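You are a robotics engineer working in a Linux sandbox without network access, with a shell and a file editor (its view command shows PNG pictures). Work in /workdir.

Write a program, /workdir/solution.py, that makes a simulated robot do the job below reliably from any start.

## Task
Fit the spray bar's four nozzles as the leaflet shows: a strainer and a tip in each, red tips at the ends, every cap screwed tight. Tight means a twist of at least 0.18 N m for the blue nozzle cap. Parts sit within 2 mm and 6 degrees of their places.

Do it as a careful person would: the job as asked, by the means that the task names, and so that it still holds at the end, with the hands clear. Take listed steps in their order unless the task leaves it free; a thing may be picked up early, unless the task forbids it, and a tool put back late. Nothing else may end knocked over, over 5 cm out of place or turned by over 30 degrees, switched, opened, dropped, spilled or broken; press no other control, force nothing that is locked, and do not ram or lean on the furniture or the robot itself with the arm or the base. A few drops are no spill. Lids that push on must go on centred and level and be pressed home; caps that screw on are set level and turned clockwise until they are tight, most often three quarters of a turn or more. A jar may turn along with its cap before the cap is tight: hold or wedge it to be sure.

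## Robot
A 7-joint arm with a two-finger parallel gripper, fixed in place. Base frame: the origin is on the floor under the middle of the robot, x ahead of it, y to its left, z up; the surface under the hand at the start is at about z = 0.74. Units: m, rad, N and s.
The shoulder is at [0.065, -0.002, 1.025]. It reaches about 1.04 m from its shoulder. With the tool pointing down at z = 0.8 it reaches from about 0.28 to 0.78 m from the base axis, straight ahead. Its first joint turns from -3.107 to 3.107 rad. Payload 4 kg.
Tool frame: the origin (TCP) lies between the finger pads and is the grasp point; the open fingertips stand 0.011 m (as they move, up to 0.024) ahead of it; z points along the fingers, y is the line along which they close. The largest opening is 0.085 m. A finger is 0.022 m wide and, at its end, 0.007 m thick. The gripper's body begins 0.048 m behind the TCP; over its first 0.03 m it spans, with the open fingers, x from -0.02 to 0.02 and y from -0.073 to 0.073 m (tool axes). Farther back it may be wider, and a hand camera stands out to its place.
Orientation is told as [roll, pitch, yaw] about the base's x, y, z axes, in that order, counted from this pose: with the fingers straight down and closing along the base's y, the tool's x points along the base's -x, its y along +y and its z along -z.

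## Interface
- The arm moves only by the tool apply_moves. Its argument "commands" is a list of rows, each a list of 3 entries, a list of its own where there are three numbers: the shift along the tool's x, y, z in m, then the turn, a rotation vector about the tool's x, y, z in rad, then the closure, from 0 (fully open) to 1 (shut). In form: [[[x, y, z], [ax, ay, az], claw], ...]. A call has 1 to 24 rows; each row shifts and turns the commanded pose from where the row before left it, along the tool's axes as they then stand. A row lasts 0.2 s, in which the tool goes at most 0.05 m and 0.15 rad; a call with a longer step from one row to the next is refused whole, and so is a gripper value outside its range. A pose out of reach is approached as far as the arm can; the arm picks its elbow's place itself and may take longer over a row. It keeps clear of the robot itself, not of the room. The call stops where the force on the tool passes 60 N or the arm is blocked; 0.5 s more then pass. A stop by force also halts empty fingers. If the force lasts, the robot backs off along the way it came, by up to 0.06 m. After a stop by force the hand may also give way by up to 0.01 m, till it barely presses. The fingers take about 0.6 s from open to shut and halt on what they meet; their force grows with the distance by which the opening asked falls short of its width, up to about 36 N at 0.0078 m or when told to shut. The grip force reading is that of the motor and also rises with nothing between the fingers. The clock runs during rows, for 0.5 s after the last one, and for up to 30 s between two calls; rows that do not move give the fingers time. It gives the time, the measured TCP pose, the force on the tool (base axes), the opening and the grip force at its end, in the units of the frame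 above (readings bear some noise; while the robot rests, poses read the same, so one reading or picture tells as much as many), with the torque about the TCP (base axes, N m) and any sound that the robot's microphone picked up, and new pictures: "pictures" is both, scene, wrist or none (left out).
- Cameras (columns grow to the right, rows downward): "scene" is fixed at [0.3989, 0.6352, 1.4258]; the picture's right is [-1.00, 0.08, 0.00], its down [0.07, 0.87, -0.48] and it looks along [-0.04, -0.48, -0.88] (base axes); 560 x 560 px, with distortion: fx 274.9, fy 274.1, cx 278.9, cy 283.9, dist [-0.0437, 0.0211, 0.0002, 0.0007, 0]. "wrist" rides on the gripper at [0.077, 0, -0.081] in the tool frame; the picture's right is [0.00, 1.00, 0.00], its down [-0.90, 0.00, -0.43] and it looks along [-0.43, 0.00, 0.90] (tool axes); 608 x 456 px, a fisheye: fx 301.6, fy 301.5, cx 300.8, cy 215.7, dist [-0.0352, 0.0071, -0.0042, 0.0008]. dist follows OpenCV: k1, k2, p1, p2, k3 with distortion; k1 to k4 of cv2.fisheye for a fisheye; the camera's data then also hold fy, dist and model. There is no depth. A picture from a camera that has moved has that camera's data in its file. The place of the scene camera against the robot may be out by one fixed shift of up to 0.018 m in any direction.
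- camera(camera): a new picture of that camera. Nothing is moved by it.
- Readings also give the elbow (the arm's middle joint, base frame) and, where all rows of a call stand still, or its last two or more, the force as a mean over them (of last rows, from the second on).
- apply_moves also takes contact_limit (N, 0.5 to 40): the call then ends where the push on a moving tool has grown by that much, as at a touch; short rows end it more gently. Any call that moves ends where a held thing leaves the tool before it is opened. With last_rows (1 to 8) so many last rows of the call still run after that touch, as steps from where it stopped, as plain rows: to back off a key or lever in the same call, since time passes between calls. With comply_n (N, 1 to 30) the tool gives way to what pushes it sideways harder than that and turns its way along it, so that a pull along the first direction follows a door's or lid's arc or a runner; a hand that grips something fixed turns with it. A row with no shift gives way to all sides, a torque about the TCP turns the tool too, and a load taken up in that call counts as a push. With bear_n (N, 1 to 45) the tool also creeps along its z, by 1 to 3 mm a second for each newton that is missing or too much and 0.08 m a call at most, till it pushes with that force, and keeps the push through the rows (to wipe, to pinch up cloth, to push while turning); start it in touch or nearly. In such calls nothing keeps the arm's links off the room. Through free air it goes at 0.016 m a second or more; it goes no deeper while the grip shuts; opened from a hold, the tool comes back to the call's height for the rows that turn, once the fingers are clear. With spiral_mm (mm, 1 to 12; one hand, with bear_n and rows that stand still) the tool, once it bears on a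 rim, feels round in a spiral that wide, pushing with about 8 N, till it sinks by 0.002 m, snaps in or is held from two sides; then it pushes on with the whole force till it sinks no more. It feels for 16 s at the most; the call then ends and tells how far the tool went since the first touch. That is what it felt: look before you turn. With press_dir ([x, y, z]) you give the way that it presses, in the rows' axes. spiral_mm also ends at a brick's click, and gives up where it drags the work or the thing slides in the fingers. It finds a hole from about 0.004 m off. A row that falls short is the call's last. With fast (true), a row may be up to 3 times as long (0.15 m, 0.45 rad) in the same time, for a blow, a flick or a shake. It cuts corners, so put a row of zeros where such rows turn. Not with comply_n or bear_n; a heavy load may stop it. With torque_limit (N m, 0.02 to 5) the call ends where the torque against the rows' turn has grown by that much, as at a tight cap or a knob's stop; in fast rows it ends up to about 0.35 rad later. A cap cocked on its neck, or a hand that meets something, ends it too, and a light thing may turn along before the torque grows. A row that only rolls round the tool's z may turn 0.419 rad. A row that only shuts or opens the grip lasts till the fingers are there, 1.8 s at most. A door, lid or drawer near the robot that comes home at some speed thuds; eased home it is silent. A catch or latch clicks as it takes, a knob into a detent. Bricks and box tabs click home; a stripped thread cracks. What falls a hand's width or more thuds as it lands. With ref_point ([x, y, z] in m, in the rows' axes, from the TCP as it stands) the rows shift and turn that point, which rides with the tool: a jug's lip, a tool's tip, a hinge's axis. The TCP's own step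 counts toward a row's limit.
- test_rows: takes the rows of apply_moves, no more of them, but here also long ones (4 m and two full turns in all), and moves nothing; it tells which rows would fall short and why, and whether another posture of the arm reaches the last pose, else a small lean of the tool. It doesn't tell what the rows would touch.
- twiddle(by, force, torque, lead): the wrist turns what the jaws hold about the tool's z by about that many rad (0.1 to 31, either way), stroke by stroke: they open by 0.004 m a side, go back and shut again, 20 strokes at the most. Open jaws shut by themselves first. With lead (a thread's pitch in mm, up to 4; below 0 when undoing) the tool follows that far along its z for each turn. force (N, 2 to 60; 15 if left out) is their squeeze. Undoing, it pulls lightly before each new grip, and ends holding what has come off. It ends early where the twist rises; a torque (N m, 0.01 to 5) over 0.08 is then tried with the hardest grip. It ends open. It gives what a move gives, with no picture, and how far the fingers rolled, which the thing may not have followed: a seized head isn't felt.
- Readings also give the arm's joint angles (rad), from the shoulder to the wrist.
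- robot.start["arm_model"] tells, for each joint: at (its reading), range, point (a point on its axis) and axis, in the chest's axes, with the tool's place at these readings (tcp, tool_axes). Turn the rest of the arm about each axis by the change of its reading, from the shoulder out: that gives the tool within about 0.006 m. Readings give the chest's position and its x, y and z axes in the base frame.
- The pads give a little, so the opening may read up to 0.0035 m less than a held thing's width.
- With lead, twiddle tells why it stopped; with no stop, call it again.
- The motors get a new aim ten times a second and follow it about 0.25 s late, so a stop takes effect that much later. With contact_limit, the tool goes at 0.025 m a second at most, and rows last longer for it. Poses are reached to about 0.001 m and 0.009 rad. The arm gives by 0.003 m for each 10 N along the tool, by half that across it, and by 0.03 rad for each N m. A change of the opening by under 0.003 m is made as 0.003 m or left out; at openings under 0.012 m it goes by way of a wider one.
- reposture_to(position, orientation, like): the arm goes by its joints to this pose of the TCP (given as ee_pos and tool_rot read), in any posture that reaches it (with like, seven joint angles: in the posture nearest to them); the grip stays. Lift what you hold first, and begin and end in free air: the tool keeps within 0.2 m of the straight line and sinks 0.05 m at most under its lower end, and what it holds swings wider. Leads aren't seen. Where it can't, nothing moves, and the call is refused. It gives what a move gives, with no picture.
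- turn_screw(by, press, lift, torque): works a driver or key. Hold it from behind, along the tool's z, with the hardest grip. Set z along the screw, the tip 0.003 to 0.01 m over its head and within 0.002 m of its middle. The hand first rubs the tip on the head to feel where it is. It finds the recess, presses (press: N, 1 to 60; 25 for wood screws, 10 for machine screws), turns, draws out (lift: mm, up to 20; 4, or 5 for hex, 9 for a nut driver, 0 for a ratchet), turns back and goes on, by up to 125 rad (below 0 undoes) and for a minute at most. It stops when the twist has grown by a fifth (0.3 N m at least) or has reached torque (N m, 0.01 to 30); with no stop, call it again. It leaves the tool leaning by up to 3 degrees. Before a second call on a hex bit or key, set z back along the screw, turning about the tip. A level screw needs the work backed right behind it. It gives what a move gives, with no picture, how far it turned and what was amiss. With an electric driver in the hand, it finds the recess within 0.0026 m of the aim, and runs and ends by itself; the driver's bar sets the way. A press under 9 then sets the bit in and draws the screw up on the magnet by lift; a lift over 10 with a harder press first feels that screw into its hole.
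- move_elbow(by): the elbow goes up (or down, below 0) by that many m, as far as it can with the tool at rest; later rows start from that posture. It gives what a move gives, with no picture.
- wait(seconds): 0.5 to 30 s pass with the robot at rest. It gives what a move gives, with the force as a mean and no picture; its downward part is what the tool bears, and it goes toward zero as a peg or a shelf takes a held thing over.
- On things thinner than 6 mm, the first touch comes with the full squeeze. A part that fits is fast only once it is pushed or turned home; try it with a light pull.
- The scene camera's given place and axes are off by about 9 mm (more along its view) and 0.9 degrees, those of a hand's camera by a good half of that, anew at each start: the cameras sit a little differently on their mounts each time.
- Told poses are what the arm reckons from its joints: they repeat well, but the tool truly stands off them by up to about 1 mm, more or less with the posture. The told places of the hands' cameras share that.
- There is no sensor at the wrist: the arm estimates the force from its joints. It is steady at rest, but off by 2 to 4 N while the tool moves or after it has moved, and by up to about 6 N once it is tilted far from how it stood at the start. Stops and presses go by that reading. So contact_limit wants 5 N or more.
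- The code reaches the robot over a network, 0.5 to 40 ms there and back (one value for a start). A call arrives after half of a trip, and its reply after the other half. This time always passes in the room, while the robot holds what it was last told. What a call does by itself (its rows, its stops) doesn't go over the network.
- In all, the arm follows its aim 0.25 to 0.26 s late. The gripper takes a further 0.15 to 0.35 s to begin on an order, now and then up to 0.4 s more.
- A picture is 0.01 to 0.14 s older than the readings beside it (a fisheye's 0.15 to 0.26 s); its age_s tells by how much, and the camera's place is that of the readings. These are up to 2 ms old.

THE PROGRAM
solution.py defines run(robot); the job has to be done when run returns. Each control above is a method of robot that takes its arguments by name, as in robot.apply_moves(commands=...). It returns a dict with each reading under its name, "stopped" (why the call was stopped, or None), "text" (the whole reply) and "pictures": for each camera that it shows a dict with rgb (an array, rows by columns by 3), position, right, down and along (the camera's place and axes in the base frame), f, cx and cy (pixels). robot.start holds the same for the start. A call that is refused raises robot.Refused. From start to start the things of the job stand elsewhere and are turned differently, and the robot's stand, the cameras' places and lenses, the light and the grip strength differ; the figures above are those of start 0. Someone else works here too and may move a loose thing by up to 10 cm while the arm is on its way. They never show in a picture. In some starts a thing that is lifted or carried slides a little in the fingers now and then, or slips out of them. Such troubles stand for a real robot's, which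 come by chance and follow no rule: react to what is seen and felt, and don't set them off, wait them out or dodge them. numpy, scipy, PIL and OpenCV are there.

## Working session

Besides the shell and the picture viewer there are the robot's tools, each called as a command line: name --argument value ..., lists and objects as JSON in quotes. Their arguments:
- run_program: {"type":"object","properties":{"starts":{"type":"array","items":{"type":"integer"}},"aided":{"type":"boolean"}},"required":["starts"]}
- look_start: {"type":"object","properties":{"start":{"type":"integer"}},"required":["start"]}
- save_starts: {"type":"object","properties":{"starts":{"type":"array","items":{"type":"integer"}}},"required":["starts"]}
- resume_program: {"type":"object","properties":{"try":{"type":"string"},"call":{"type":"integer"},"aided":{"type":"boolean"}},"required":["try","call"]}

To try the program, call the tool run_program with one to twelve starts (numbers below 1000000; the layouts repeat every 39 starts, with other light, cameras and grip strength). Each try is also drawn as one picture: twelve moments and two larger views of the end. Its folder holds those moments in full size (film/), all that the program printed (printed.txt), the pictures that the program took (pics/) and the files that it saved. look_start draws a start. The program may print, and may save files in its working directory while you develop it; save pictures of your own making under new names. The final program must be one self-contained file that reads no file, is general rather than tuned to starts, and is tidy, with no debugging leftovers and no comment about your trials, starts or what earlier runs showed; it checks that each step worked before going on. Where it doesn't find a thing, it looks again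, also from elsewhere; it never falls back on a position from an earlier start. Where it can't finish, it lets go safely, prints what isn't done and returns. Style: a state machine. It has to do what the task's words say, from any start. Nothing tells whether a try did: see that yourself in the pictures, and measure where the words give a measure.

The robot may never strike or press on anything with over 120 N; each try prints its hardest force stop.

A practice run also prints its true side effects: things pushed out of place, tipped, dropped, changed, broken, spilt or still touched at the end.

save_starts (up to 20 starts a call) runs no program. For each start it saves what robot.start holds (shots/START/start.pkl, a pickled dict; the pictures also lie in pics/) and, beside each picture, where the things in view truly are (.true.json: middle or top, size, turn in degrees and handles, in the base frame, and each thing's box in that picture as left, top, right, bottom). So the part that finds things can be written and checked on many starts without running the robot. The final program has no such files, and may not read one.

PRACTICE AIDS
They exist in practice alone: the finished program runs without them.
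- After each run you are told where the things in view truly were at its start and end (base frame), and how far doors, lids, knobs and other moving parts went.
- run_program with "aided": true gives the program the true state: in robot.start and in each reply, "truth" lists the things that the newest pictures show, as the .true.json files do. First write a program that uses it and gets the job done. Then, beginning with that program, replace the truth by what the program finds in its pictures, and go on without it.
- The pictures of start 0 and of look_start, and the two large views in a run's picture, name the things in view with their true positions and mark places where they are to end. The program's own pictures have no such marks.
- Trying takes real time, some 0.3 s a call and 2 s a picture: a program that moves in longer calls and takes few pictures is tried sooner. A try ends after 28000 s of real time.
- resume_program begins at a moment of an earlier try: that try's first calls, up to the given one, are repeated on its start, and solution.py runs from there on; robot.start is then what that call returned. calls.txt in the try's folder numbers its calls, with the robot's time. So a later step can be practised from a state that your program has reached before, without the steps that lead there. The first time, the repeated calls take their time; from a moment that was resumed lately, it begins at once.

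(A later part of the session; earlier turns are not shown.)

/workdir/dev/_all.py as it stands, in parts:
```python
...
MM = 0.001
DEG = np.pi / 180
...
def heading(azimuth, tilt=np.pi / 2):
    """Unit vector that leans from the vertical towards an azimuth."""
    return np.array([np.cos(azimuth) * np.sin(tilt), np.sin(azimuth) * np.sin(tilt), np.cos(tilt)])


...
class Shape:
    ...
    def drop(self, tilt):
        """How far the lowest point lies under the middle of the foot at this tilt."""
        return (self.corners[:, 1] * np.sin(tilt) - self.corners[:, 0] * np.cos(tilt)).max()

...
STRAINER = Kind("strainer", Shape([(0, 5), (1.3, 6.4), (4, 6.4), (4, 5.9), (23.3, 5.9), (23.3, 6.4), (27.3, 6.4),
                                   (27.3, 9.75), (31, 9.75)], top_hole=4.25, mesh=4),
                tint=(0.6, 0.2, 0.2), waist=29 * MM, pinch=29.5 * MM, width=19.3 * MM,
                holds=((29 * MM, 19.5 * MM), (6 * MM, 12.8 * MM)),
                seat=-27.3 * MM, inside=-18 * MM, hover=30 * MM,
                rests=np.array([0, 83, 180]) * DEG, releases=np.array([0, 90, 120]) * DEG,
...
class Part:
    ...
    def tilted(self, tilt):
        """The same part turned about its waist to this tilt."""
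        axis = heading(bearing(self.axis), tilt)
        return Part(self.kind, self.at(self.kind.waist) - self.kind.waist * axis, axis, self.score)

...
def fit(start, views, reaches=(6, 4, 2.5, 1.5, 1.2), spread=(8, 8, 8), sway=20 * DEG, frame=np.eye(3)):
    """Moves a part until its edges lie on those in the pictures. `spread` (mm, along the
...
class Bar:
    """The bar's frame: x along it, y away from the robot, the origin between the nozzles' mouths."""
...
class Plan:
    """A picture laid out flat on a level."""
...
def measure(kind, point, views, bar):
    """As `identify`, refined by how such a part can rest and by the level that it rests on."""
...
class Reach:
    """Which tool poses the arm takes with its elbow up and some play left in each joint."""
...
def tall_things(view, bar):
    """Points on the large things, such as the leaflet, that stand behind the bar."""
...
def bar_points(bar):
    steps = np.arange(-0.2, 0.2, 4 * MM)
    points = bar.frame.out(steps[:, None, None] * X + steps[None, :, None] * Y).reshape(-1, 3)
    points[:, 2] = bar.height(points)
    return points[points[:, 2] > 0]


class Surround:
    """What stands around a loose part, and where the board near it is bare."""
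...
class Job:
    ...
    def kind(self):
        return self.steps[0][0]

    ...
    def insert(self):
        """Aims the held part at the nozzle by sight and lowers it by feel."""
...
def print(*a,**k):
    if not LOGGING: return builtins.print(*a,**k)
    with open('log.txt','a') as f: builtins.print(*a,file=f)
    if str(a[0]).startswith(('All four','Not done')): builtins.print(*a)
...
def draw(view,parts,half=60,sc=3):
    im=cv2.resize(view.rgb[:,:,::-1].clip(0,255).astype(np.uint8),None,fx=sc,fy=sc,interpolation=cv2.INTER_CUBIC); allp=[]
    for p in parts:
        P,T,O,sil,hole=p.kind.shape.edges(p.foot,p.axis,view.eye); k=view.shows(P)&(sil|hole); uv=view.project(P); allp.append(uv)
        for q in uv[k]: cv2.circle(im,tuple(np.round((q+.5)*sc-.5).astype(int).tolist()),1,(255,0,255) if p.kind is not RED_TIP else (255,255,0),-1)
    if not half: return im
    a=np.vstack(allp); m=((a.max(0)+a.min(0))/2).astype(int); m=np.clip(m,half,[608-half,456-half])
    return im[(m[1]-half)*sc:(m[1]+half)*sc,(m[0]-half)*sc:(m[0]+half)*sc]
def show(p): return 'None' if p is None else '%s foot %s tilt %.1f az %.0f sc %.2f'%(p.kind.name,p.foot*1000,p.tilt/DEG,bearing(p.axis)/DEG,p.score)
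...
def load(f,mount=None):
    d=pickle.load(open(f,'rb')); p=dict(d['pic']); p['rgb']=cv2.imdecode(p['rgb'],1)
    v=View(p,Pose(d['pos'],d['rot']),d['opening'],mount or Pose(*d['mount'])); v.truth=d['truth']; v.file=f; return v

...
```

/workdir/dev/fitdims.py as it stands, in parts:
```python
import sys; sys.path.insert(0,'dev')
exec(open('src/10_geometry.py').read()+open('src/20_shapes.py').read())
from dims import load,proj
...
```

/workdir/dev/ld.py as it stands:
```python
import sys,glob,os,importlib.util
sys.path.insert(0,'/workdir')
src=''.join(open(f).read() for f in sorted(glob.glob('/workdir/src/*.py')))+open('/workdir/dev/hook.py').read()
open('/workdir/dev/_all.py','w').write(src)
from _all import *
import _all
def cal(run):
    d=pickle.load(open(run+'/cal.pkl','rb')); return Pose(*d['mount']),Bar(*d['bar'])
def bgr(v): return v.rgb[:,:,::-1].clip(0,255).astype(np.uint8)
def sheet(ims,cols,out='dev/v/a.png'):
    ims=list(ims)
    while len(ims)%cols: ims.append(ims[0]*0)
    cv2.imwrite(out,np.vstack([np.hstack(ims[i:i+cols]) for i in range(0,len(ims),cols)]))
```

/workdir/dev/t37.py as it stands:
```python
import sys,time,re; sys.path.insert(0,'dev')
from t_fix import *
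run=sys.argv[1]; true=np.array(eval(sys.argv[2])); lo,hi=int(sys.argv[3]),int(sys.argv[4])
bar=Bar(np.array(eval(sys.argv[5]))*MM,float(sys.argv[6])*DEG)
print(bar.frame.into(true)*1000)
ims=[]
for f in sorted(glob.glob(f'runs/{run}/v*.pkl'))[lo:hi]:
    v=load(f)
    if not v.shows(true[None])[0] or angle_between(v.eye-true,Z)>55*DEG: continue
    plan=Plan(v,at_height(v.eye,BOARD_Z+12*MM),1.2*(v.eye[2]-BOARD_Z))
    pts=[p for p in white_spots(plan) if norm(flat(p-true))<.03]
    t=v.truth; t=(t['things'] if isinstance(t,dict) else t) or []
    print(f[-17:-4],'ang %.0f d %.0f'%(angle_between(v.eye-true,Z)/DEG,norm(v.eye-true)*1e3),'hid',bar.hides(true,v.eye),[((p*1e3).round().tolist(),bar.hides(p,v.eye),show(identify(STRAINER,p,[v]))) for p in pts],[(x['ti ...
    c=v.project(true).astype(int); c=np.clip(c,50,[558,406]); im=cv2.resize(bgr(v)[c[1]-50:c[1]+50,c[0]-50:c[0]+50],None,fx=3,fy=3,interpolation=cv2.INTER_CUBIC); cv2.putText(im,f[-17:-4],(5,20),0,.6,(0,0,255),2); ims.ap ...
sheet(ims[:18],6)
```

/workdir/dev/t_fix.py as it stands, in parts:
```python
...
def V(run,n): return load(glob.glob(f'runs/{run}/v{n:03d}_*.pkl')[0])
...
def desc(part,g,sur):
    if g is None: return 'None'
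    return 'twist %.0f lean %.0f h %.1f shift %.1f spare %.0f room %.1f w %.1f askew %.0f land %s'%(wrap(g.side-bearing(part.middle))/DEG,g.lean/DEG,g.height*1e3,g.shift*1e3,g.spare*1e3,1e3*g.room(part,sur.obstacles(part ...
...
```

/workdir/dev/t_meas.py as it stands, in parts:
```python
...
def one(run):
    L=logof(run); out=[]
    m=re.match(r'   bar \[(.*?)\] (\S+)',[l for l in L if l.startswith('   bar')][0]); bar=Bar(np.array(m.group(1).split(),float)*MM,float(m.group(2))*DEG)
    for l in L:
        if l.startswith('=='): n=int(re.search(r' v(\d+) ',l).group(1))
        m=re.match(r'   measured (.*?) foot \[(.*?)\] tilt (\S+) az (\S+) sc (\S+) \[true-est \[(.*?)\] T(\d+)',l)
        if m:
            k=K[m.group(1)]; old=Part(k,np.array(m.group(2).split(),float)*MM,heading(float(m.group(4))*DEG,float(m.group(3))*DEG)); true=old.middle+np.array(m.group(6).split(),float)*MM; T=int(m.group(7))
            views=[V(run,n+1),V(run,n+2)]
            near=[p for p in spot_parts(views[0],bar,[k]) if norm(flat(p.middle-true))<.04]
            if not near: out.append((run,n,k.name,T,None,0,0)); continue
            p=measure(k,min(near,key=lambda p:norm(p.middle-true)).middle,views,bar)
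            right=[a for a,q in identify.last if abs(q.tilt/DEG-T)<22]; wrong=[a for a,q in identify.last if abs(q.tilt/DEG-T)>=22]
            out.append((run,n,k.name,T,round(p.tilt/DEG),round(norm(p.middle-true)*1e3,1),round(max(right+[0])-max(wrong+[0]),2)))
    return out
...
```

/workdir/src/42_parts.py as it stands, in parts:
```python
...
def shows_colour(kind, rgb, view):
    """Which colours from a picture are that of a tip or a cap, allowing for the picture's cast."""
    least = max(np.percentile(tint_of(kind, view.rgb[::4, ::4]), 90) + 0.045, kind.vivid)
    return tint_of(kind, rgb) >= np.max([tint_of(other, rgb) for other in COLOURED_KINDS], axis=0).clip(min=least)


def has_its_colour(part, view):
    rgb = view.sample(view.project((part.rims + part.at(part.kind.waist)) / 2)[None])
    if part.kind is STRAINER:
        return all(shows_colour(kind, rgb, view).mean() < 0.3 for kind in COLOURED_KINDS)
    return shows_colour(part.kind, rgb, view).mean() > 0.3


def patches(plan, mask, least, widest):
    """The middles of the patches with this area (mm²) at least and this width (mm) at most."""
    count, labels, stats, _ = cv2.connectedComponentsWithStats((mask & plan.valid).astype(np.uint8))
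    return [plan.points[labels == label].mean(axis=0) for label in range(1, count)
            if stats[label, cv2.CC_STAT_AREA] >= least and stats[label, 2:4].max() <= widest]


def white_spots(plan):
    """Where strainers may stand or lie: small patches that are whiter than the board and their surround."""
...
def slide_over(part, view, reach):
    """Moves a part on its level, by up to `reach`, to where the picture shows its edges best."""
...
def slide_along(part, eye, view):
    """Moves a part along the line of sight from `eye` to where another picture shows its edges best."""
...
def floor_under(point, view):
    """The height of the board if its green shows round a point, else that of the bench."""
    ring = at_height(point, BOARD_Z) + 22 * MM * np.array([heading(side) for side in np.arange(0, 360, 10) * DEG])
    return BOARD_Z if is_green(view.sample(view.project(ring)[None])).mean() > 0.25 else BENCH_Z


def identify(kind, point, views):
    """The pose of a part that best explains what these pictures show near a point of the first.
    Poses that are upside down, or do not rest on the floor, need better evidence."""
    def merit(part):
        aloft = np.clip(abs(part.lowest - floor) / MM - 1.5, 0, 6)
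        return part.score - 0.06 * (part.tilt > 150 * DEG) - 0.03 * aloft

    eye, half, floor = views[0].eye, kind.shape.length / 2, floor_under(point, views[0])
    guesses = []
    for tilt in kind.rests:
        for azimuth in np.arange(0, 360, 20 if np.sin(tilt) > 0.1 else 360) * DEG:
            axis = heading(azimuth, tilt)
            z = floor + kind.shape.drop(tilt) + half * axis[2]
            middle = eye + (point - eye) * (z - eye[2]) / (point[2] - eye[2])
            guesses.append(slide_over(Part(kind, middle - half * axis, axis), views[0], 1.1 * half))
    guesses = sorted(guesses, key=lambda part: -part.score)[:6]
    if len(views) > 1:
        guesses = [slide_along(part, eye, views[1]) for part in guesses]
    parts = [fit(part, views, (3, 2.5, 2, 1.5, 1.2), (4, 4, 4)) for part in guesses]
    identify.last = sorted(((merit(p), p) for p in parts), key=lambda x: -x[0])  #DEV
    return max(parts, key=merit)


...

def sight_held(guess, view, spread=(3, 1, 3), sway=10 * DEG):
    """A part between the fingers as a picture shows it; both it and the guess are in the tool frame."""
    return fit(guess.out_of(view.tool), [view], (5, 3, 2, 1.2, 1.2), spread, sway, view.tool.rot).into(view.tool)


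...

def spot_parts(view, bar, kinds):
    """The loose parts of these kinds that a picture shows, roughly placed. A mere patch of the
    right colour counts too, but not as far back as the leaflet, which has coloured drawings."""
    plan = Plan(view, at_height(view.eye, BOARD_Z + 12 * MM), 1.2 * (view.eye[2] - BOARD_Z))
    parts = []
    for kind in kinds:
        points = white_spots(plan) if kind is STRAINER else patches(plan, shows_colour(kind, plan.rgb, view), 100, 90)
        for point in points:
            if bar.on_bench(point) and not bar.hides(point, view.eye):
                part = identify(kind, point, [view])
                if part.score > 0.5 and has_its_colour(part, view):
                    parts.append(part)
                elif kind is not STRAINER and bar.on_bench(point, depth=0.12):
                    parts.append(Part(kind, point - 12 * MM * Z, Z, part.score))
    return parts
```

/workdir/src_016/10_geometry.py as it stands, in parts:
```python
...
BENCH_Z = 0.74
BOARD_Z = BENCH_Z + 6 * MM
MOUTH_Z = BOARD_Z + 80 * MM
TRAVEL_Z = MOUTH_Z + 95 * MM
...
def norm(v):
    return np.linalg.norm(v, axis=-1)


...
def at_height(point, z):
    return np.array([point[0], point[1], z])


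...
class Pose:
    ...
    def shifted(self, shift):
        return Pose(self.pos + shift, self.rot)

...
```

View /workdir/dev/v/a.png

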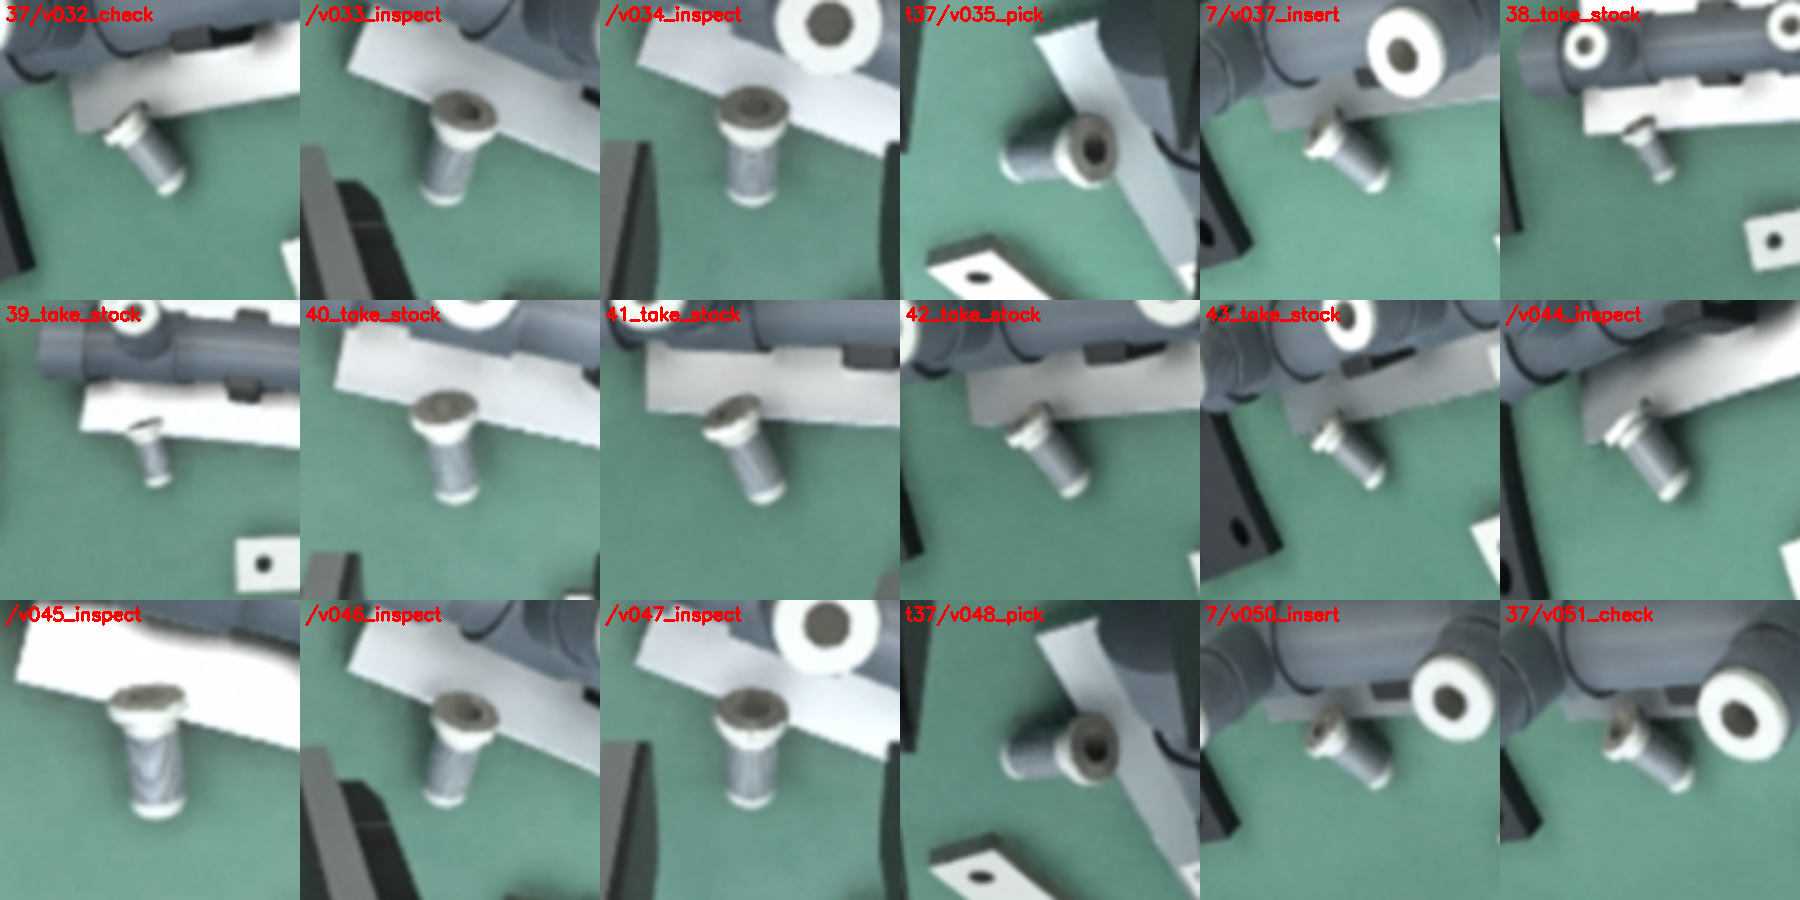

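```bash
cd /workdir; cat > dev/t37b.py <<'E'
import sys,time,re; sys.path.insert(0,'dev')
from t_fix import *
run='017_start37'; bar=Bar(np.array([485.29,367.86,826.7])*MM,-52.87*DEG)
ax=heading(59*DEG,65*DEG); g=Part(STRAINER,np.array([.3665,.4425,.759])-15.5*MM*ax,ax)
ns=(32,44,45,46,47,53,54,56,63,66,91,104)
vs=[V(run,n) for n in ns]
t=fit(g,vs,(3,2,1.5,1.2,1.2),(4,4,4)); print(show(t),t.middle*1000)
ims=[]
for n,v in zip(ns,vs):
    a=fit(t,[v],(1.2,),(.1,.1,.1),1e-4); b=fit(t,[v],(3,2.5,2,1.5,1.2),(4,4,4))
    print(n,'at true %.2f'%a.score,'free',show(b)); ims.append(draw(v,[t],40,4))
sheet(ims,6)
for pair in ((45,46),(54,47),(44,53),(45,44),(54,91)):
    p=measure(STRAINER,t.middle,[V(run,n) for n in pair],bar); print(pair,show(p),(p.middle-t.middle)*1000, 'true sc %.2f'%fit(t,[V(run,n) for n in pair],(2,1.2),(4,4,4)).score)
E
python dev/t37b.py; grep -n "" runs/017_start29/log.txt | grep -v "search$\|inspect$" | sed -n '40,110p' | cut -c1-200
```

```text
strainer foot [359.19 430.23 752.62] tilt 65.8 az 57 sc 0.60 [366.85 442.12 758.96]
32 at true 0.63 free strainer foot [357.41 431.69 750.26] tilt 67.9 az 57 sc 0.64
44 at true 0.69 free strainer foot [358.33 431.55 750.69] tilt 65.5 az 57 sc 0.71
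45 at true 0.53 free strainer foot [359.3  430.52 754.  ] tilt 63.5 az 57 sc 0.56
46 at true 0.63 free strainer foot [359.15 430.49 753.74] tilt 66.5 az 58 sc 0.63
47 at true 0.59 free strainer foot [359.61 430.44 753.61] tilt 66.1 az 58 sc 0.60
53 at true 0.75 free strainer foot [358.68 429.88 753.61] tilt 66.7 az 57 sc 0.78
54 at true 0.49 free strainer foot [359.33 430.37 753.24] tilt 62.7 az 57 sc 0.54
56 at true 0.64 free strainer foot [358.43 431.75 751.02] tilt 66.2 az 58 sc 0.72
63 at true 0.61 free strainer foot [358.62 430.33 751.86] tilt 65.8 az 57 sc 0.60
66 at true 0.66 free strainer foot [357.66 432.23 750.69] tilt 66.9 az 55 sc 0.69
91 at true 0.56 free strainer foot [359.08 431.24 750.09] tilt 66.8 az 58 sc 0.56
104 at true 0.53 free strainer foot [359.18 430.86 752.58] tilt 63.3 az 56 sc 0.57
(45, 46) strainer foot [396.91 450.86 755.44] tilt 83.0 az -169 sc 0.35 [14.94  5.88 -1.64] true sc 0.58
(54, 47) strainer foot [356.48 426.71 755.95] tilt 83.0 az 56 sc 0.39 [-1.8  -2.63 -1.12] true sc 0.54
(44, 53) strainer foot [357.99 428.23 759.54] tilt 83.0 az 57 sc 0.46 [-0.52 -0.96  2.47] true sc 0.73
(45, 44) strainer foot [392.85 437.16 750.92] tilt 83.0 az 160 sc 0.36 [11.56  0.34 -6.15] true sc 0.62
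(54, 91) strainer foot [396.08 455.08 747.13] tilt 83.0 az -165 sc 0.41 [14.35  9.05 -9.94] true sc 0.54
44:== 167s c107 v25 strainer1 next_step
45:CORRUPT 20 -35 3
48:   measured strainer foot [172.98 598.77 740.37] tilt 0.0 az -0 sc 0.85 [true-est [-0.98  0.23 -0.87] T0]
49:   grasp twist 1 lean 0 h 29.5 shift 0.0 spare 14 room 20.2 w 19.3  land None
50:== 177s c113 v27 strainer2 pick
51:   hover strainer foot [172.92 598.84 740.38] tilt 0.0 az 58 sc 0.83 [true-est [-0.92  0.16 -0.88] T0] [-0.06  0.07  0.  ]
52:   gripped strainer foot [-0.1  -0.53 49.42] tilt 179.8 az 0 sc 0.83 0.0191 25.4
53:== 192s c122 v28 strainer2 gauge
54:   held v29 [-0.32 -0.01  0.  ] 0.63 free [-1.01 -0.01  0.81] [-0.14 -1.61] 0.64 ('true', array([ 0.18, -0.49, -0.12]), 0)
55:== 193s c123 v29 strainer2 insert
56:   carried 0.042 0.055 [0.307, 0.609, -0.363, 1.813, 0.302, 0.77, -0.304]
57:   held v30 [-0.02  0.04  0.  ] 0.59 free [-1.43 -0.15  1.61] [1.01 2.29] 0.62 ('true', array([-0.07, -0.13,  0.57]), 0)
58:   slide [-0.78 -0.    0.85] 4.9590628332580575 0.6188548671426292 0.6486624678600534
59:   target nozzle foot [473.89 273.63 825.27] tilt 0.0 az 24 sc 0.02 [-1.54 -0.68  0.  ]
60:Nozzle 3 is not as it was left.
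61:Setback: the arm was stopped: stopped in row 13: the held thing left the tool; the commanded pose is now the measured one
62:== 206s c130 v30 strainer2 recover
65:   measured strainer foot [277.33 513.26 746.53] tilt 0.0 az -0 sc 0.86 [true-est [-0.33  0.74 -1.03] T0]
66:   grasp twist 43 lean 0 h 29.5 shift 0.0 spare 14 room 14.4 w 19.3  land None
67:== 217s c139 v32 strainer2 pick
68:   hover strainer foot [276.9  513.88 746.53] tilt 0.0 az 96 sc 0.84 [true-est [ 0.1   0.12 -1.03] T0] [-0.44  0.62  0.  ]
69:   gripped strainer foot [-0.49  0.2  49.57] tilt 179.9 az 0 sc 0.84 0.0196 24.7
70:== 232s c148 v33 strainer2 gauge
71:   held v34 [0.02 0.04 0.  ] 0.57 free [-2.3  -0.08  2.69] [ 1.53 -2.05] 0.69 ('true', array([0.09, 0.34, 0.03]), 1)
72:== 232s c149 v34 strainer2 insert
73:   carried 0.042 0.055 [0.286, 0.618, -0.391, 1.803, 0.316, 0.782, -0.312]
74:   held v35 [-0.09  0.    0.  ] 0.60 free [-2.07 -0.11  2.35] [0.91 1.89] 0.65 ('true', array([-0.55, -0.03,  0.83]), 1)
75:   slide [ 0.01 -0.   -0.05] 3.761555248584322 0.6609201226050674 0.688359534423864
76:   target nozzle foot [472.88 272.89 825.27] tilt 0.0 az 29 sc 0.02 [-2.55 -1.42  0.  ]
77:Nozzle 3 is not as it was left.
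78:   landed [0.  0.7 0.3] stopped in row 14: the force on the tool changed b
79:== 255s c159 v35 strainer2 take_stock
80:   rough None
81:   rough (array([453.58, 345.07, 826.27]), np.float64(-46.499547037977635))
82:   top strainer foot [360.83 441.49 798.97] tilt 0.0 az 1 sc 0.85 [true-est [-0.83  0.51 -0.47] T0] [np.float64(0.64), np.float64(0.85)]
83:   top strainer foot [423.29 375.83 798.97] tilt 0.0 az -2 sc 0.84 [true-est [-0.29  0.17 -0.47] T0] [np.float64(0.65), np.float64(0.84)]
84:   top nozzle foot [485.3  311.14 825.27] tilt 0.0 az 166 sc 0.97 [np.float64(0.97)]
85:   top nozzle foot [547.43 246.25 825.27] tilt 0.0 az 150 sc 0.96 [np.float64(0.96)]
86:   stock [454.21 343.68 826.27] -46.29583217234255 10
91:   measured strainer foot [277.52 513.81 746.68] tilt 0.0 az -0 sc 0.84 [true-est [-0.52  0.19 -1.18] T0]
92:   grasp twist 28 lean 0 h 29.5 shift 0.0 spare 14 room 9.0 w 19.3  land None
93:== 295s c191 v44 strainer2 pick
94:   hover strainer foot [277.24 514.44 746.68] tilt 0.0 az 78 sc 0.83 [true-est [-0.24 -0.44 -1.18] T0] [-0.28  0.63  0.  ]
95:   gripped strainer foot [-0.46 -0.31 49.51] tilt 179.8 az 56 sc 0.83 0.0187 24.5
96:== 310s c201 v45 strainer2 gauge
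97:   held v46 [-0.13  0.17  0.  ] 0.66 free [-2.04  0.03  2.18] [-0.77  0.7 ] 0.75 ('true', array([-0.44, -0.41,  0.18]), 1)
98:== 310s c202 v46 strainer2 insert
99:   carried 0.042 0.075 [0.286, 0.651, -0.49, 1.77, 0.408, 0.813, -0.398]
100:   held v47 [-0.03  0.08  0.  ] 0.51 free [-0.9   0.01  0.82] [3.47 1.23] 0.52 ('true', array([-0.36, -0.84, -0.02]), 1)
101:   slide [ 1.13  0.   -1.49] 4.421910916204339 0.5124782564037865 0.747599531796089
102:   target nozzle foot [485.29 311.42 825.27] tilt 0.0 az -152 sc 0.69 [-0.01  0.27 -0.  ]
103:   aimed [ 0.4  -0.04  3.01]
104:   lowered [  0.4    0.36 -25.69] stopped in row 18: the force on the tool changed by as much as was asked; the commanded pose now lies on the row's line, as far along as the tool got [0.3, -0.1, 
105:== 328s c211 v47 strainer2 check
106:   seated strainer foot [485.48 311.47 798.97] tilt 0.0 az 10 sc 0.72 [true-est [-0.48  0.53 -0.47] T0] [  0.19   0.05 -27.3 ] bare 0.5405190920977305
107:== 329s c213 v48 strainer2 next_step
122:   elbow [0.457, 0.585, -0.447, 1.58, 0.07, 0.84, 0.773]
164:   elbow [0.853, -0.079, 0.881, 2.189, 0.099, 0.742, -0.082]
165:Setback: no strainer is to be seen that the hand can take
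166:== 721s c435 v112 strainer3 recover
212:   elbow [0.902, -0.08, 0.929, 2.18, 0.098, 0.754, -0.079]
213:   elbow [0.621, 0.353, 0.642, 1.756, -0.311, 0.859, 0.267]
214:Setback: no strainer is to be seen that the hand can take
215:== 1183s c697 v188 strainer3 recover
218:   measured strainer foot [215.93 494.61 759.14] tilt 0.0 az -0 sc 0.82 [true-est [-0.93  0.39 -1.64] T0]
219:   grasp twist -6 lean 0 h 29.5 shift 0.0 spare 14 room 25.0 w 19.3  land None
220:== 1197s c706 v190 strainer3 pick
221:   hover strainer foot [215.91 495.62 759.15] tilt 0.0 az 57 sc 0.79 [true-est [-0.91 -0.62 -1.65] T0] [-0.02  1.01  0.  ]
222:   gripped strainer foot [-0.12  0.13 48.75] tilt 179.9 az 0 sc 0.79 0.0191 24.6
223:== 1211s c715 v191 strainer3 gauge
224:   held v192 [-0.11  0.1   0.  ] 0.66 free [-2.14 -0.03  2.3 ] [ 0.76 -0.25] 0.72 ('true', array([-0.99, -0.35,  0.64]), 0)
```

View /workdir/dev/v/a.png

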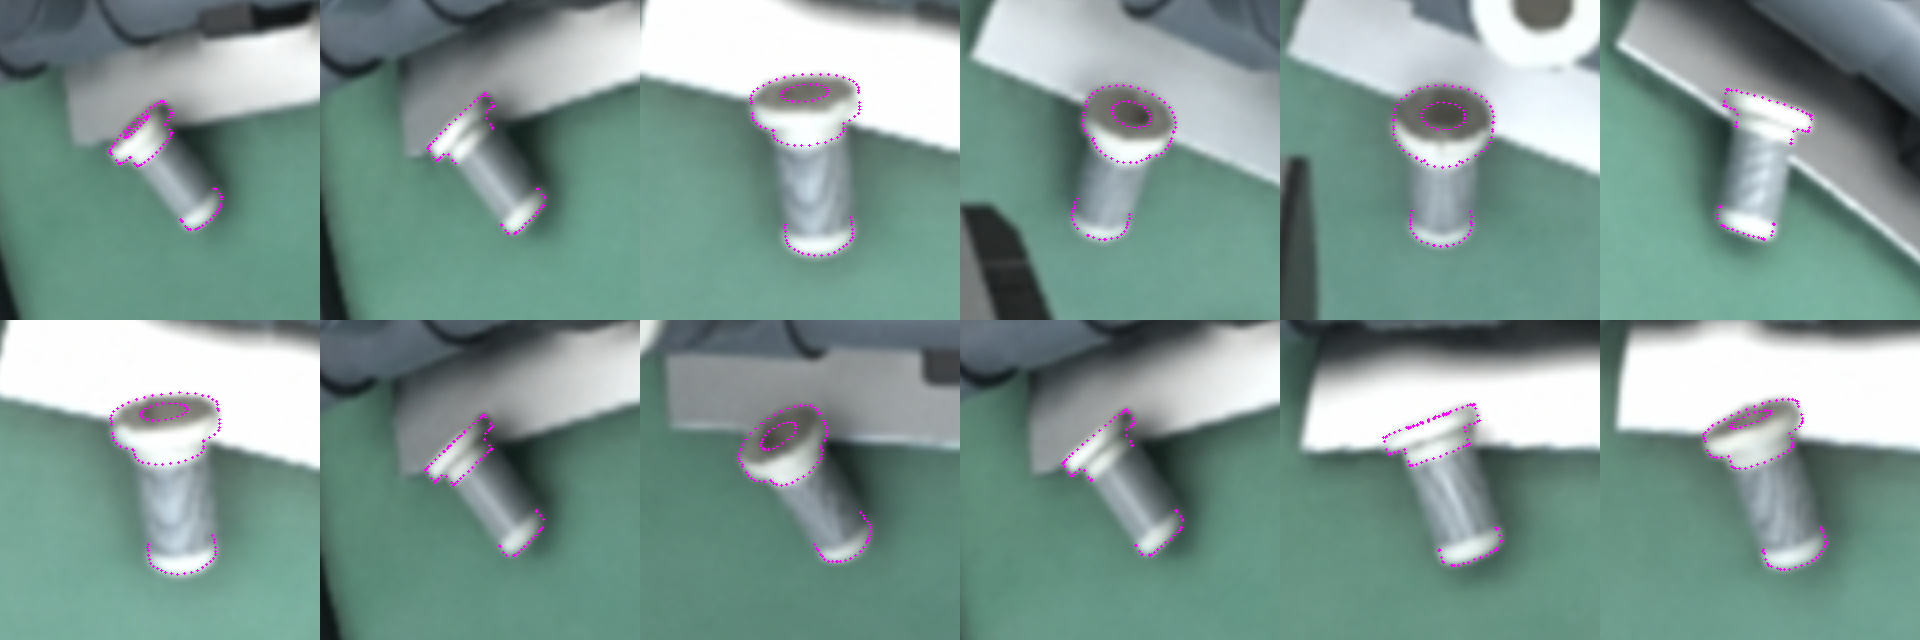

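```bash
cd /workdir; python dev/t37.py 017_start29 '[.215,.495,.773]' 30 190 '[454.21,343.68,826.27]' -46.3 | cut -c1-230 | awk 'NR<=32'
```

```text
[-274.67  -68.4   -53.27]
/v031_inspect ang 19 d 219 hid False [([205.0, 492.0, 758.0], np.False_, 'strainer foot [208.45 486.18 754.84] tilt 18.8 az 55 sc 0.84')] [0]
/v032_inspect ang 36 d 255 hid False [([193.0, 498.0, 758.0], np.False_, 'strainer foot [197.06 497.87 744.98] tilt 15.8 az -10 sc 0.75')] [0]
t29/v033_pick ang 39 d 167 hid False [([203.0, 470.0, 758.0], np.False_, 'strainer foot [215.76 434.48 745.87] tilt 82.1 az 117 sc 0.43')] [0]
29/v034_gauge ang 48 d 142 hid False [] [0]
36_take_stock ang 37 d 503 hid False [([198.0, 509.0, 758.0], np.False_, 'strainer foot [200.02 506.87 742.48] tilt 15.5 az -38 sc 0.89')] [0]
37_take_stock ang 30 d 464 hid False [([206.0, 510.0, 758.0], np.False_, 'strainer foot [209.9  514.56 743.81] tilt 22.4 az -86 sc 0.78')] [0]
38_take_stock ang 34 d 283 hid False [([195.0, 502.0, 758.0], np.False_, 'strainer foot [197.9  500.84 745.04] tilt 17.2 az -19 sc 0.79')] [0]
39_take_stock ang 46 d 338 hid False [] [0]
40_take_stock ang 55 d 405 hid False [] [0]
/v042_inspect ang 1 d 212 hid False [([216.0, 496.0, 758.0], np.False_, 'strainer foot [216.06 494.12 772.43] tilt 177.7 az -88 sc 0.47')] [0]
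/v043_inspect ang 19 d 221 hid False [([205.0, 492.0, 758.0], np.False_, 'strainer foot [200.4  490.39 750.46] tilt 23.5 az 15 sc 0.79')] [0]
/v044_inspect ang 35 d 257 hid False [([193.0, 498.0, 758.0], np.False_, 'strainer foot [197.09 498.29 743.97] tilt 14.5 az -12 sc 0.76')] [0]
t29/v045_pick ang 42 d 175 hid False [] [0]
/v049_inspect ang 1 d 208 hid False [([216.0, 495.0, 758.0], np.False_, 'strainer foot [216.93 490.05 771.15] tilt 169.7 az 127 sc 0.46')] [0]
/v050_inspect ang 33 d 234 hid False [([234.0, 506.0, 758.0], np.False_, 'strainer foot [236.45 506.7  745.22] tilt 25.3 az -150 sc 0.63')] [0]
/v051_inspect ang 7 d 203 hid False [([213.0, 493.0, 758.0], np.False_, 'strainer foot [214.8  494.78 772.54] tilt 177.5 az -146 sc 0.44')] [0]
/v052_inspect ang 26 d 227 hid False [([223.0, 509.0, 758.0], np.False_, 'strainer foot [219.23 514.03 749.52] tilt 27.2 az -94 sc 0.77')] [0]
/v055_inspect ang 46 d 279 hid False [] [0]
/v064_inspect ang 27 d 229 hid False [([220.0, 510.0, 758.0], np.False_, 'strainer foot [226.61 510.78 746.58] tilt 24.1 az -134 sc 0.65')] [0]
9/v065_search ang 33 d 348 hid False [([228.0, 508.0, 758.0], np.False_, 'strainer foot [228.17 508.36 743.86] tilt 17.3 az -134 sc 0.79')] [0]
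9/v066_search ang 3 d 294 hid False [([217.0, 494.0, 758.0], np.False_, 'strainer foot [231.14 463.5  747.39] tilt 84.8 az 115 sc 0.49')] [0]
9/v067_search ang 44 d 408 hid False [([198.0, 520.0, 758.0], np.False_, 'strainer foot [201.66 513.77 741.61] tilt 13.2 az -54 sc 0.80')] [0]
/v068_inspect ang 5 d 200 hid False [([217.0, 492.0, 758.0], np.False_, 'strainer foot [216.37 494.37 772.8 ] tilt 178.7 az -74 sc 0.45')] [0]
9/v069_search ang 3 d 294 hid False [([217.0, 494.0, 758.0], np.False_, 'strainer foot [217.17 494.47 741.99] tilt 1.7 az 165 sc 0.46')] [0]
9/v070_search ang 32 d 346 hid False [([228.0, 480.0, 758.0], np.False_, 'strainer foot [230.45 476.89 744.7 ] tilt 24.6 az 128 sc 0.74')] [0]
/v071_inspect ang 6 d 203 hid False [([212.0, 497.0, 758.0], np.False_, 'strainer foot [211.32 491.08 771.31] tilt 168.2 az 67 sc 0.44')] [0]
/v075_inspect ang 43 d 273 hid False [([202.0, 522.0, 758.0], np.False_, 'strainer foot [205.34 514.02 743.58] tilt 13.8 az -64 sc 0.70')] [0]
9/v078_search ang 32 d 347 hid False [([228.0, 480.0, 758.0], np.False_, 'strainer foot [226.67 481.18 742.34] tilt 12.5 az 127 sc 0.70')] [0]
/v079_inspect ang 32 d 234 hid False [([235.0, 500.0, 758.0], np.False_, 'strainer foot [236.21 499.61 746.19] tilt 22.8 az -168 sc 0.68')] [0]
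9/v080_search ang 3 d 293 hid False [([217.0, 494.0, 758.0], np.False_, 'strainer foot [216.  495.3 742.2] tilt 1.0 az -40 sc 0.50')] [0]
9/v081_search ang 33 d 348 hid False [([228.0, 508.0, 758.0], np.False_, 'strainer foot [229.1  507.5  742.19] tilt 15.1 az -141 sc 0.82')] [0]
```

View /workdir/dev/v/a.png

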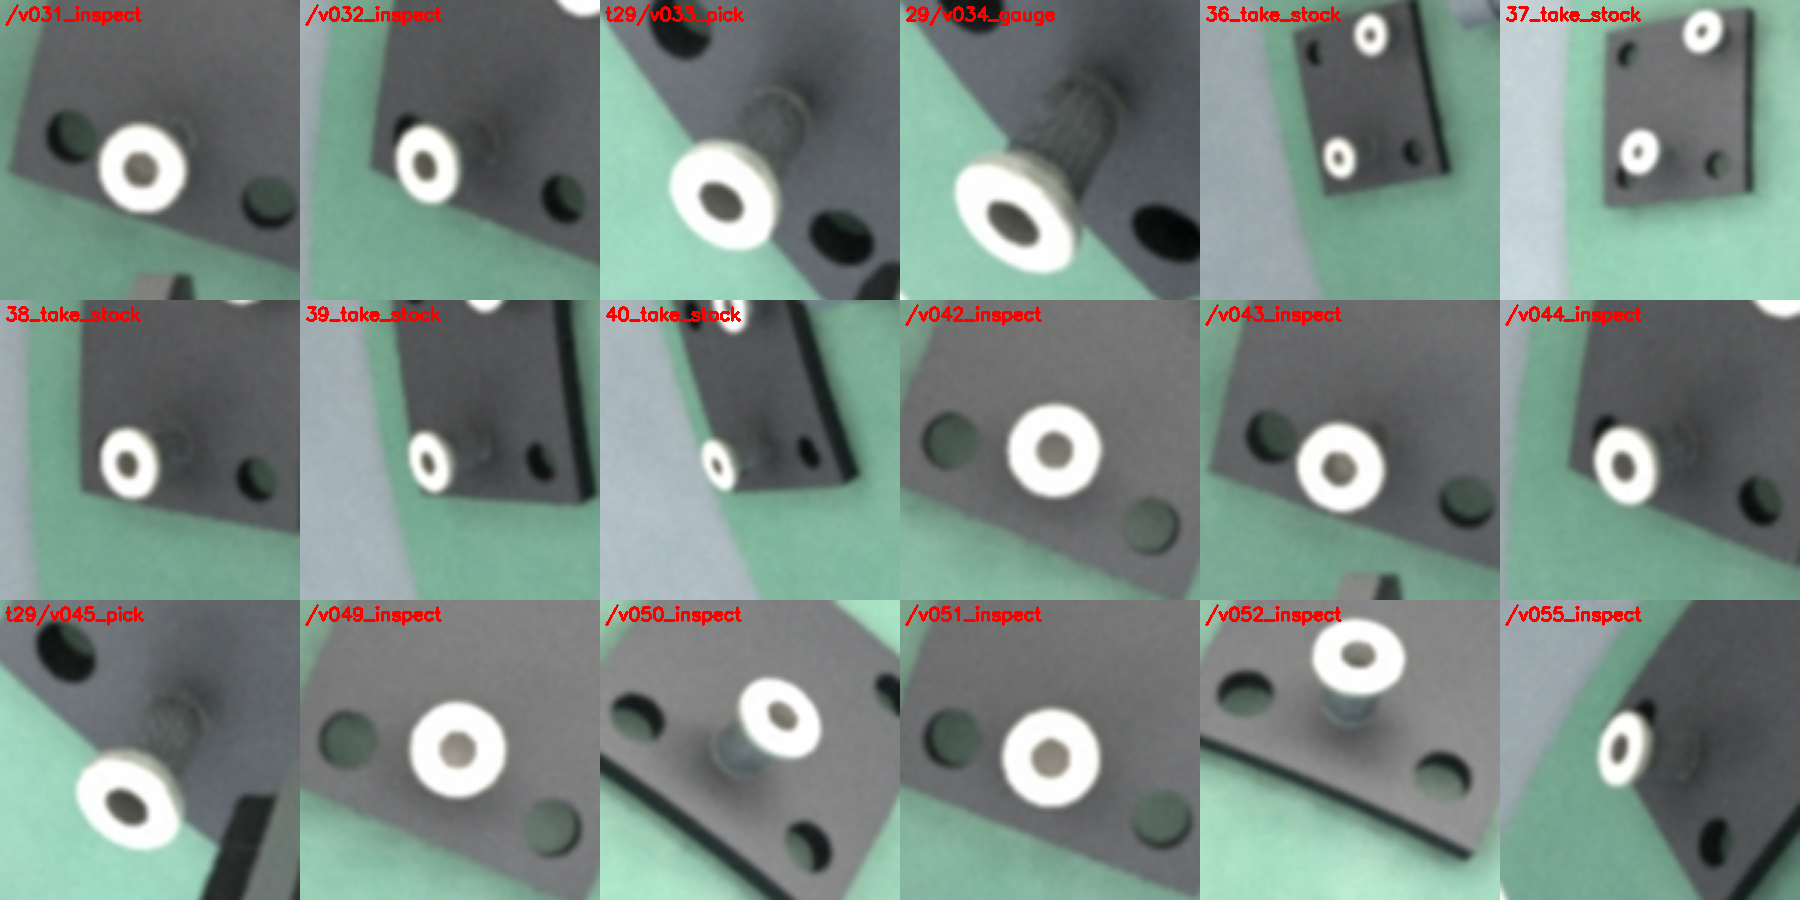

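```bash
cd /workdir; nproc; python - <<'E'
def sub(p,*pairs):
    s=open(p).read()
    for a,b in pairs:
        assert s.count(a)==1,(p,a,s.count(a))
        s=s.replace(a,b)
    open(p,'w').write(s)
p='src/42_parts.py'; s=open(p).read()
old=s[s.index('def identify('):s.index('def sight_held')]
new='''def identify(kind, point, views, any_pose=False):
    """The pose of a part that best explains what these pictures show near a point of the first.
    Unless `any_pose`, the search starts only from the ways in which it can rest on a flat floor.
    Poses that are upside down, or do not touch the floor, need better evidence."""
    def merit(part):
        aloft = np.clip(abs(part.lowest - floor) / MM - 1.5, 0, 6)
        return part.score - 0.06 * (part.tilt > 150 * DEG) - 0.03 * aloft

    eye, half, floor = views[0].eye, kind.shape.length / 2, floor_under(point, views[0])
    tilts, levels = (np.arange(0, 181, 20) * DEG, (floor, HOLDER_Z)) if any_pose else (kind.rests, (floor,))
    guesses = []
    for tilt, level in product(tilts, levels):
        for azimuth in np.arange(0, 360, 20 if np.sin(tilt) > 0.1 else 360) * DEG:
            axis = heading(azimuth, tilt)
            z = level + kind.shape.drop(tilt) + half * axis[2]
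            middle = eye + (point - eye) * (z - eye[2]) / (point[2] - eye[2])
            guesses.append(slide_over(Part(kind, middle - half * axis, axis), views[0], 1.1 * half))
    guesses = sorted(guesses, key=lambda part: -part.score)[:30 if any_pose else 6]
    if len(views) > 1:
        guesses = [slide_along(part, eye, views[1]) for part in guesses]
    parts = [fit(part, views, (3, 2.5, 2, 1.5, 1.2), (4, 4, 4)) for part in guesses]
    identify.last = sorted(((merit(p), p) for p in parts), key=lambda x: -x[0])  #DEV
    return max(parts, key=merit)


def at_rest(part, views, bar):
    """The same part, refined by how it can rest and by the level that it rests on, unless it is propped up."""
    rest = min(part.kind.rests, key=lambda tilt: abs(tilt - part.tilt))
    if abs(rest - part.tilt) > part.kind.plumb:
        return part
    sway = 1e-4 if rest == 0 else 2 * DEG
    resting = fit(part.tilted(rest), views, (2, 1.2, 1.2), (4, 4, 4), sway).tilted(rest)
    level = min((bar.board_z, bar.board_z - (BOARD_Z - BENCH_Z)), key=lambda z: abs(z - resting.lowest))
    if abs(level - resting.lowest) < 2 * MM:
        resting = fit(resting.shifted(0.6 * (level - resting.lowest) * Z), views, (2, 1.2), (4, 4, 0.05), sway).tilted(rest)
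    return part if rest > 0 and abs(rest - part.tilt) > 8 * DEG and resting.score < part.score - 0.05 else resting


def measure(kind, points, views, bar):
    """The part that two close pictures show at the first of these points or, failing that, in any pose at any of them."""
    part = at_rest(identify(kind, points[0], views), views, bar)
    if part.score > 0.6:
        return part
    others = [at_rest(identify(kind, point, views, any_pose=True), views, bar) for point in points]
    return max([part] + others, key=lambda part: part.score)


'''
s=s.replace(old,new)
s=s.replace('''def spot_parts(view, bar, kinds):''','''def spots_of(kind, plan, view):
    return white_spots(plan) if kind is STRAINER else patches(plan, shows_colour(kind, plan.rgb, view), 100, 90)


def spot_parts(view, bar, kinds):''')
s=s.replace('''        points = white_spots(plan) if kind is STRAINER else patches(plan, shows_colour(kind, plan.rgb, view), 100, 90)
        for point in points:
''','''        for point in spots_of(kind, plan, view):
''')
open(p,'w').write(s)
sub('src/10_geometry.py',('MOUTH_Z = BOARD_Z','HOLDER_Z = BOARD_Z + 12 * MM\nMOUTH_Z = BOARD_Z'))
sub('dev/t_meas.py',('p=measure(k,min(near,key=lambda p:norm(p.middle-true)).middle,views,bar)','p=measure(k,[min(near,key=lambda p:norm(p.middle-true)).middle],views,bar)'))
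E
cat > dev/t37c.py <<'E'
import sys,time,re; sys.path.insert(0,'dev')
from t_fix import *
def go(run,bar,true,pairs,start):
  reach=Reach(pickle.load(open(f'shots/{start}/start.pkl','rb'))); fixed=np.vstack([bar_points(bar),tall_things(V(run,2),bar)])
  for pair in pairs:
    vs=[V(run,n) for n in pair]; t=time.time()
    plan=Plan(vs[0],at_height(true,BOARD_Z+12*MM),.06); pts=sorted(spots_of(STRAINER,plan,vs[0]),key=lambda p:norm(p-true))[:2]
    pts=[true+np.array([8,-5,0])*MM]+pts
    p=measure(STRAINER,pts,vs,bar); print(pair,len(pts),show(p),(p.middle-true)*1000,'%.1fs'%(time.time()-t),has_its_colour(p,vs[0]))
    if pair is pairs[0]:
        sur=Surround(p,vs,[],bar,fixed)
        for pl in (plan_grasp,plan_righting,plan_moving):
            t=time.time(); print('   ',pl.__name__,desc(p,pl(p,sur,reach,lambda g:0),sur),'%.1fs'%(time.time()-t))
go('017_start37',Bar(np.array([485.29,367.86,826.7])*MM,-52.87*DEG),np.array([.36685,.44212,.759]),((45,46),(54,47),(44,53),(45,44),(54,91),(104,47)),37)
go('017_start29',Bar(np.array([454.21,343.68,826.27])*MM,-46.3*DEG),np.array([.216,.4946,.7745]),((49,50),(51,52),(42,43),(68,64),(71,79)),29)
E
python dev/t37c.py
```

```text
2
(45, 46) 3 strainer foot [359.22 430.28 752.87] tilt 65.0 az 57 sc 0.57 [-0.08 -0.    0.43] 6.8s True
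    plan_grasp None 0.0s
    plan_righting None 0.3s
    plan_moving twist -5 lean 15 h 27.9 shift -6.5 spare 10 room 5.4 w 23.0 askew -12 land strainer foot [356.36 411.86 751.95] tilt 65.0 az 133 sc 0.57 0.3s
(54, 47) 3 strainer foot [359.2  430.   751.91] tilt 65.9 az 57 sc 0.55 [-0.03 -0.2  -0.77] 6.9s True
(44, 53) 3 strainer foot [359.38 429.75 752.85] tilt 68.8 az 58 sc 0.75 [ 0.21 -0.13 -0.54] 0.2s True
(45, 44) 3 strainer foot [359.2  430.28 752.11] tilt 65.3 az 57 sc 0.61 [-0.03  0.01 -0.42] 7.0s True
(54, 91) 3 strainer foot [405.68 505.38 789.64] tilt 159.1 az -9 sc 0.58 [44.29 62.4  16.16] 6.9s True
(104, 47) 2 strainer foot [359.25 430.52 752.85] tilt 65.0 az 57 sc 0.56 [0.06 0.17 0.39] 4.2s True
(49, 50) 2 strainer foot [215.48 494.8  758.91] tilt 0.0 az -180 sc 0.68 [-0.52  0.2  -0.09] 0.2s True
    plan_grasp twist -6 lean 0 h 29.5 shift 0.0 spare 14 room 25.0 w 19.3 askew -120 land None 0.0s
    plan_righting None 0.0s
    plan_moving twist 9 lean 0 h 27.9 shift 0.0 spare 10 room 25.0 w 19.4 askew -105 land strainer foot [265.48 414.8  746.27] tilt 0.0 az 0 sc 0.68 0.1s
(51, 52) 2 strainer foot [215.77 494.79 758.71] tilt 0.0 az -0 sc 0.68 [-0.23  0.19 -0.29] 0.2s True
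(42, 43) 3 strainer foot [216.13 494.77 759.79] tilt 0.0 az 0 sc 0.81 [0.13 0.17 0.79] 0.2s True
(68, 64) 2 strainer foot [215.55 494.82 757.34] tilt 0.0 az -180 sc 0.75 [-0.45  0.22 -1.66] 0.2s True
(71, 79) 2 strainer foot [215.27 494.92 758.83] tilt 0.0 az -180 sc 0.74 [-0.73  0.32 -0.17] 0.2s True
```

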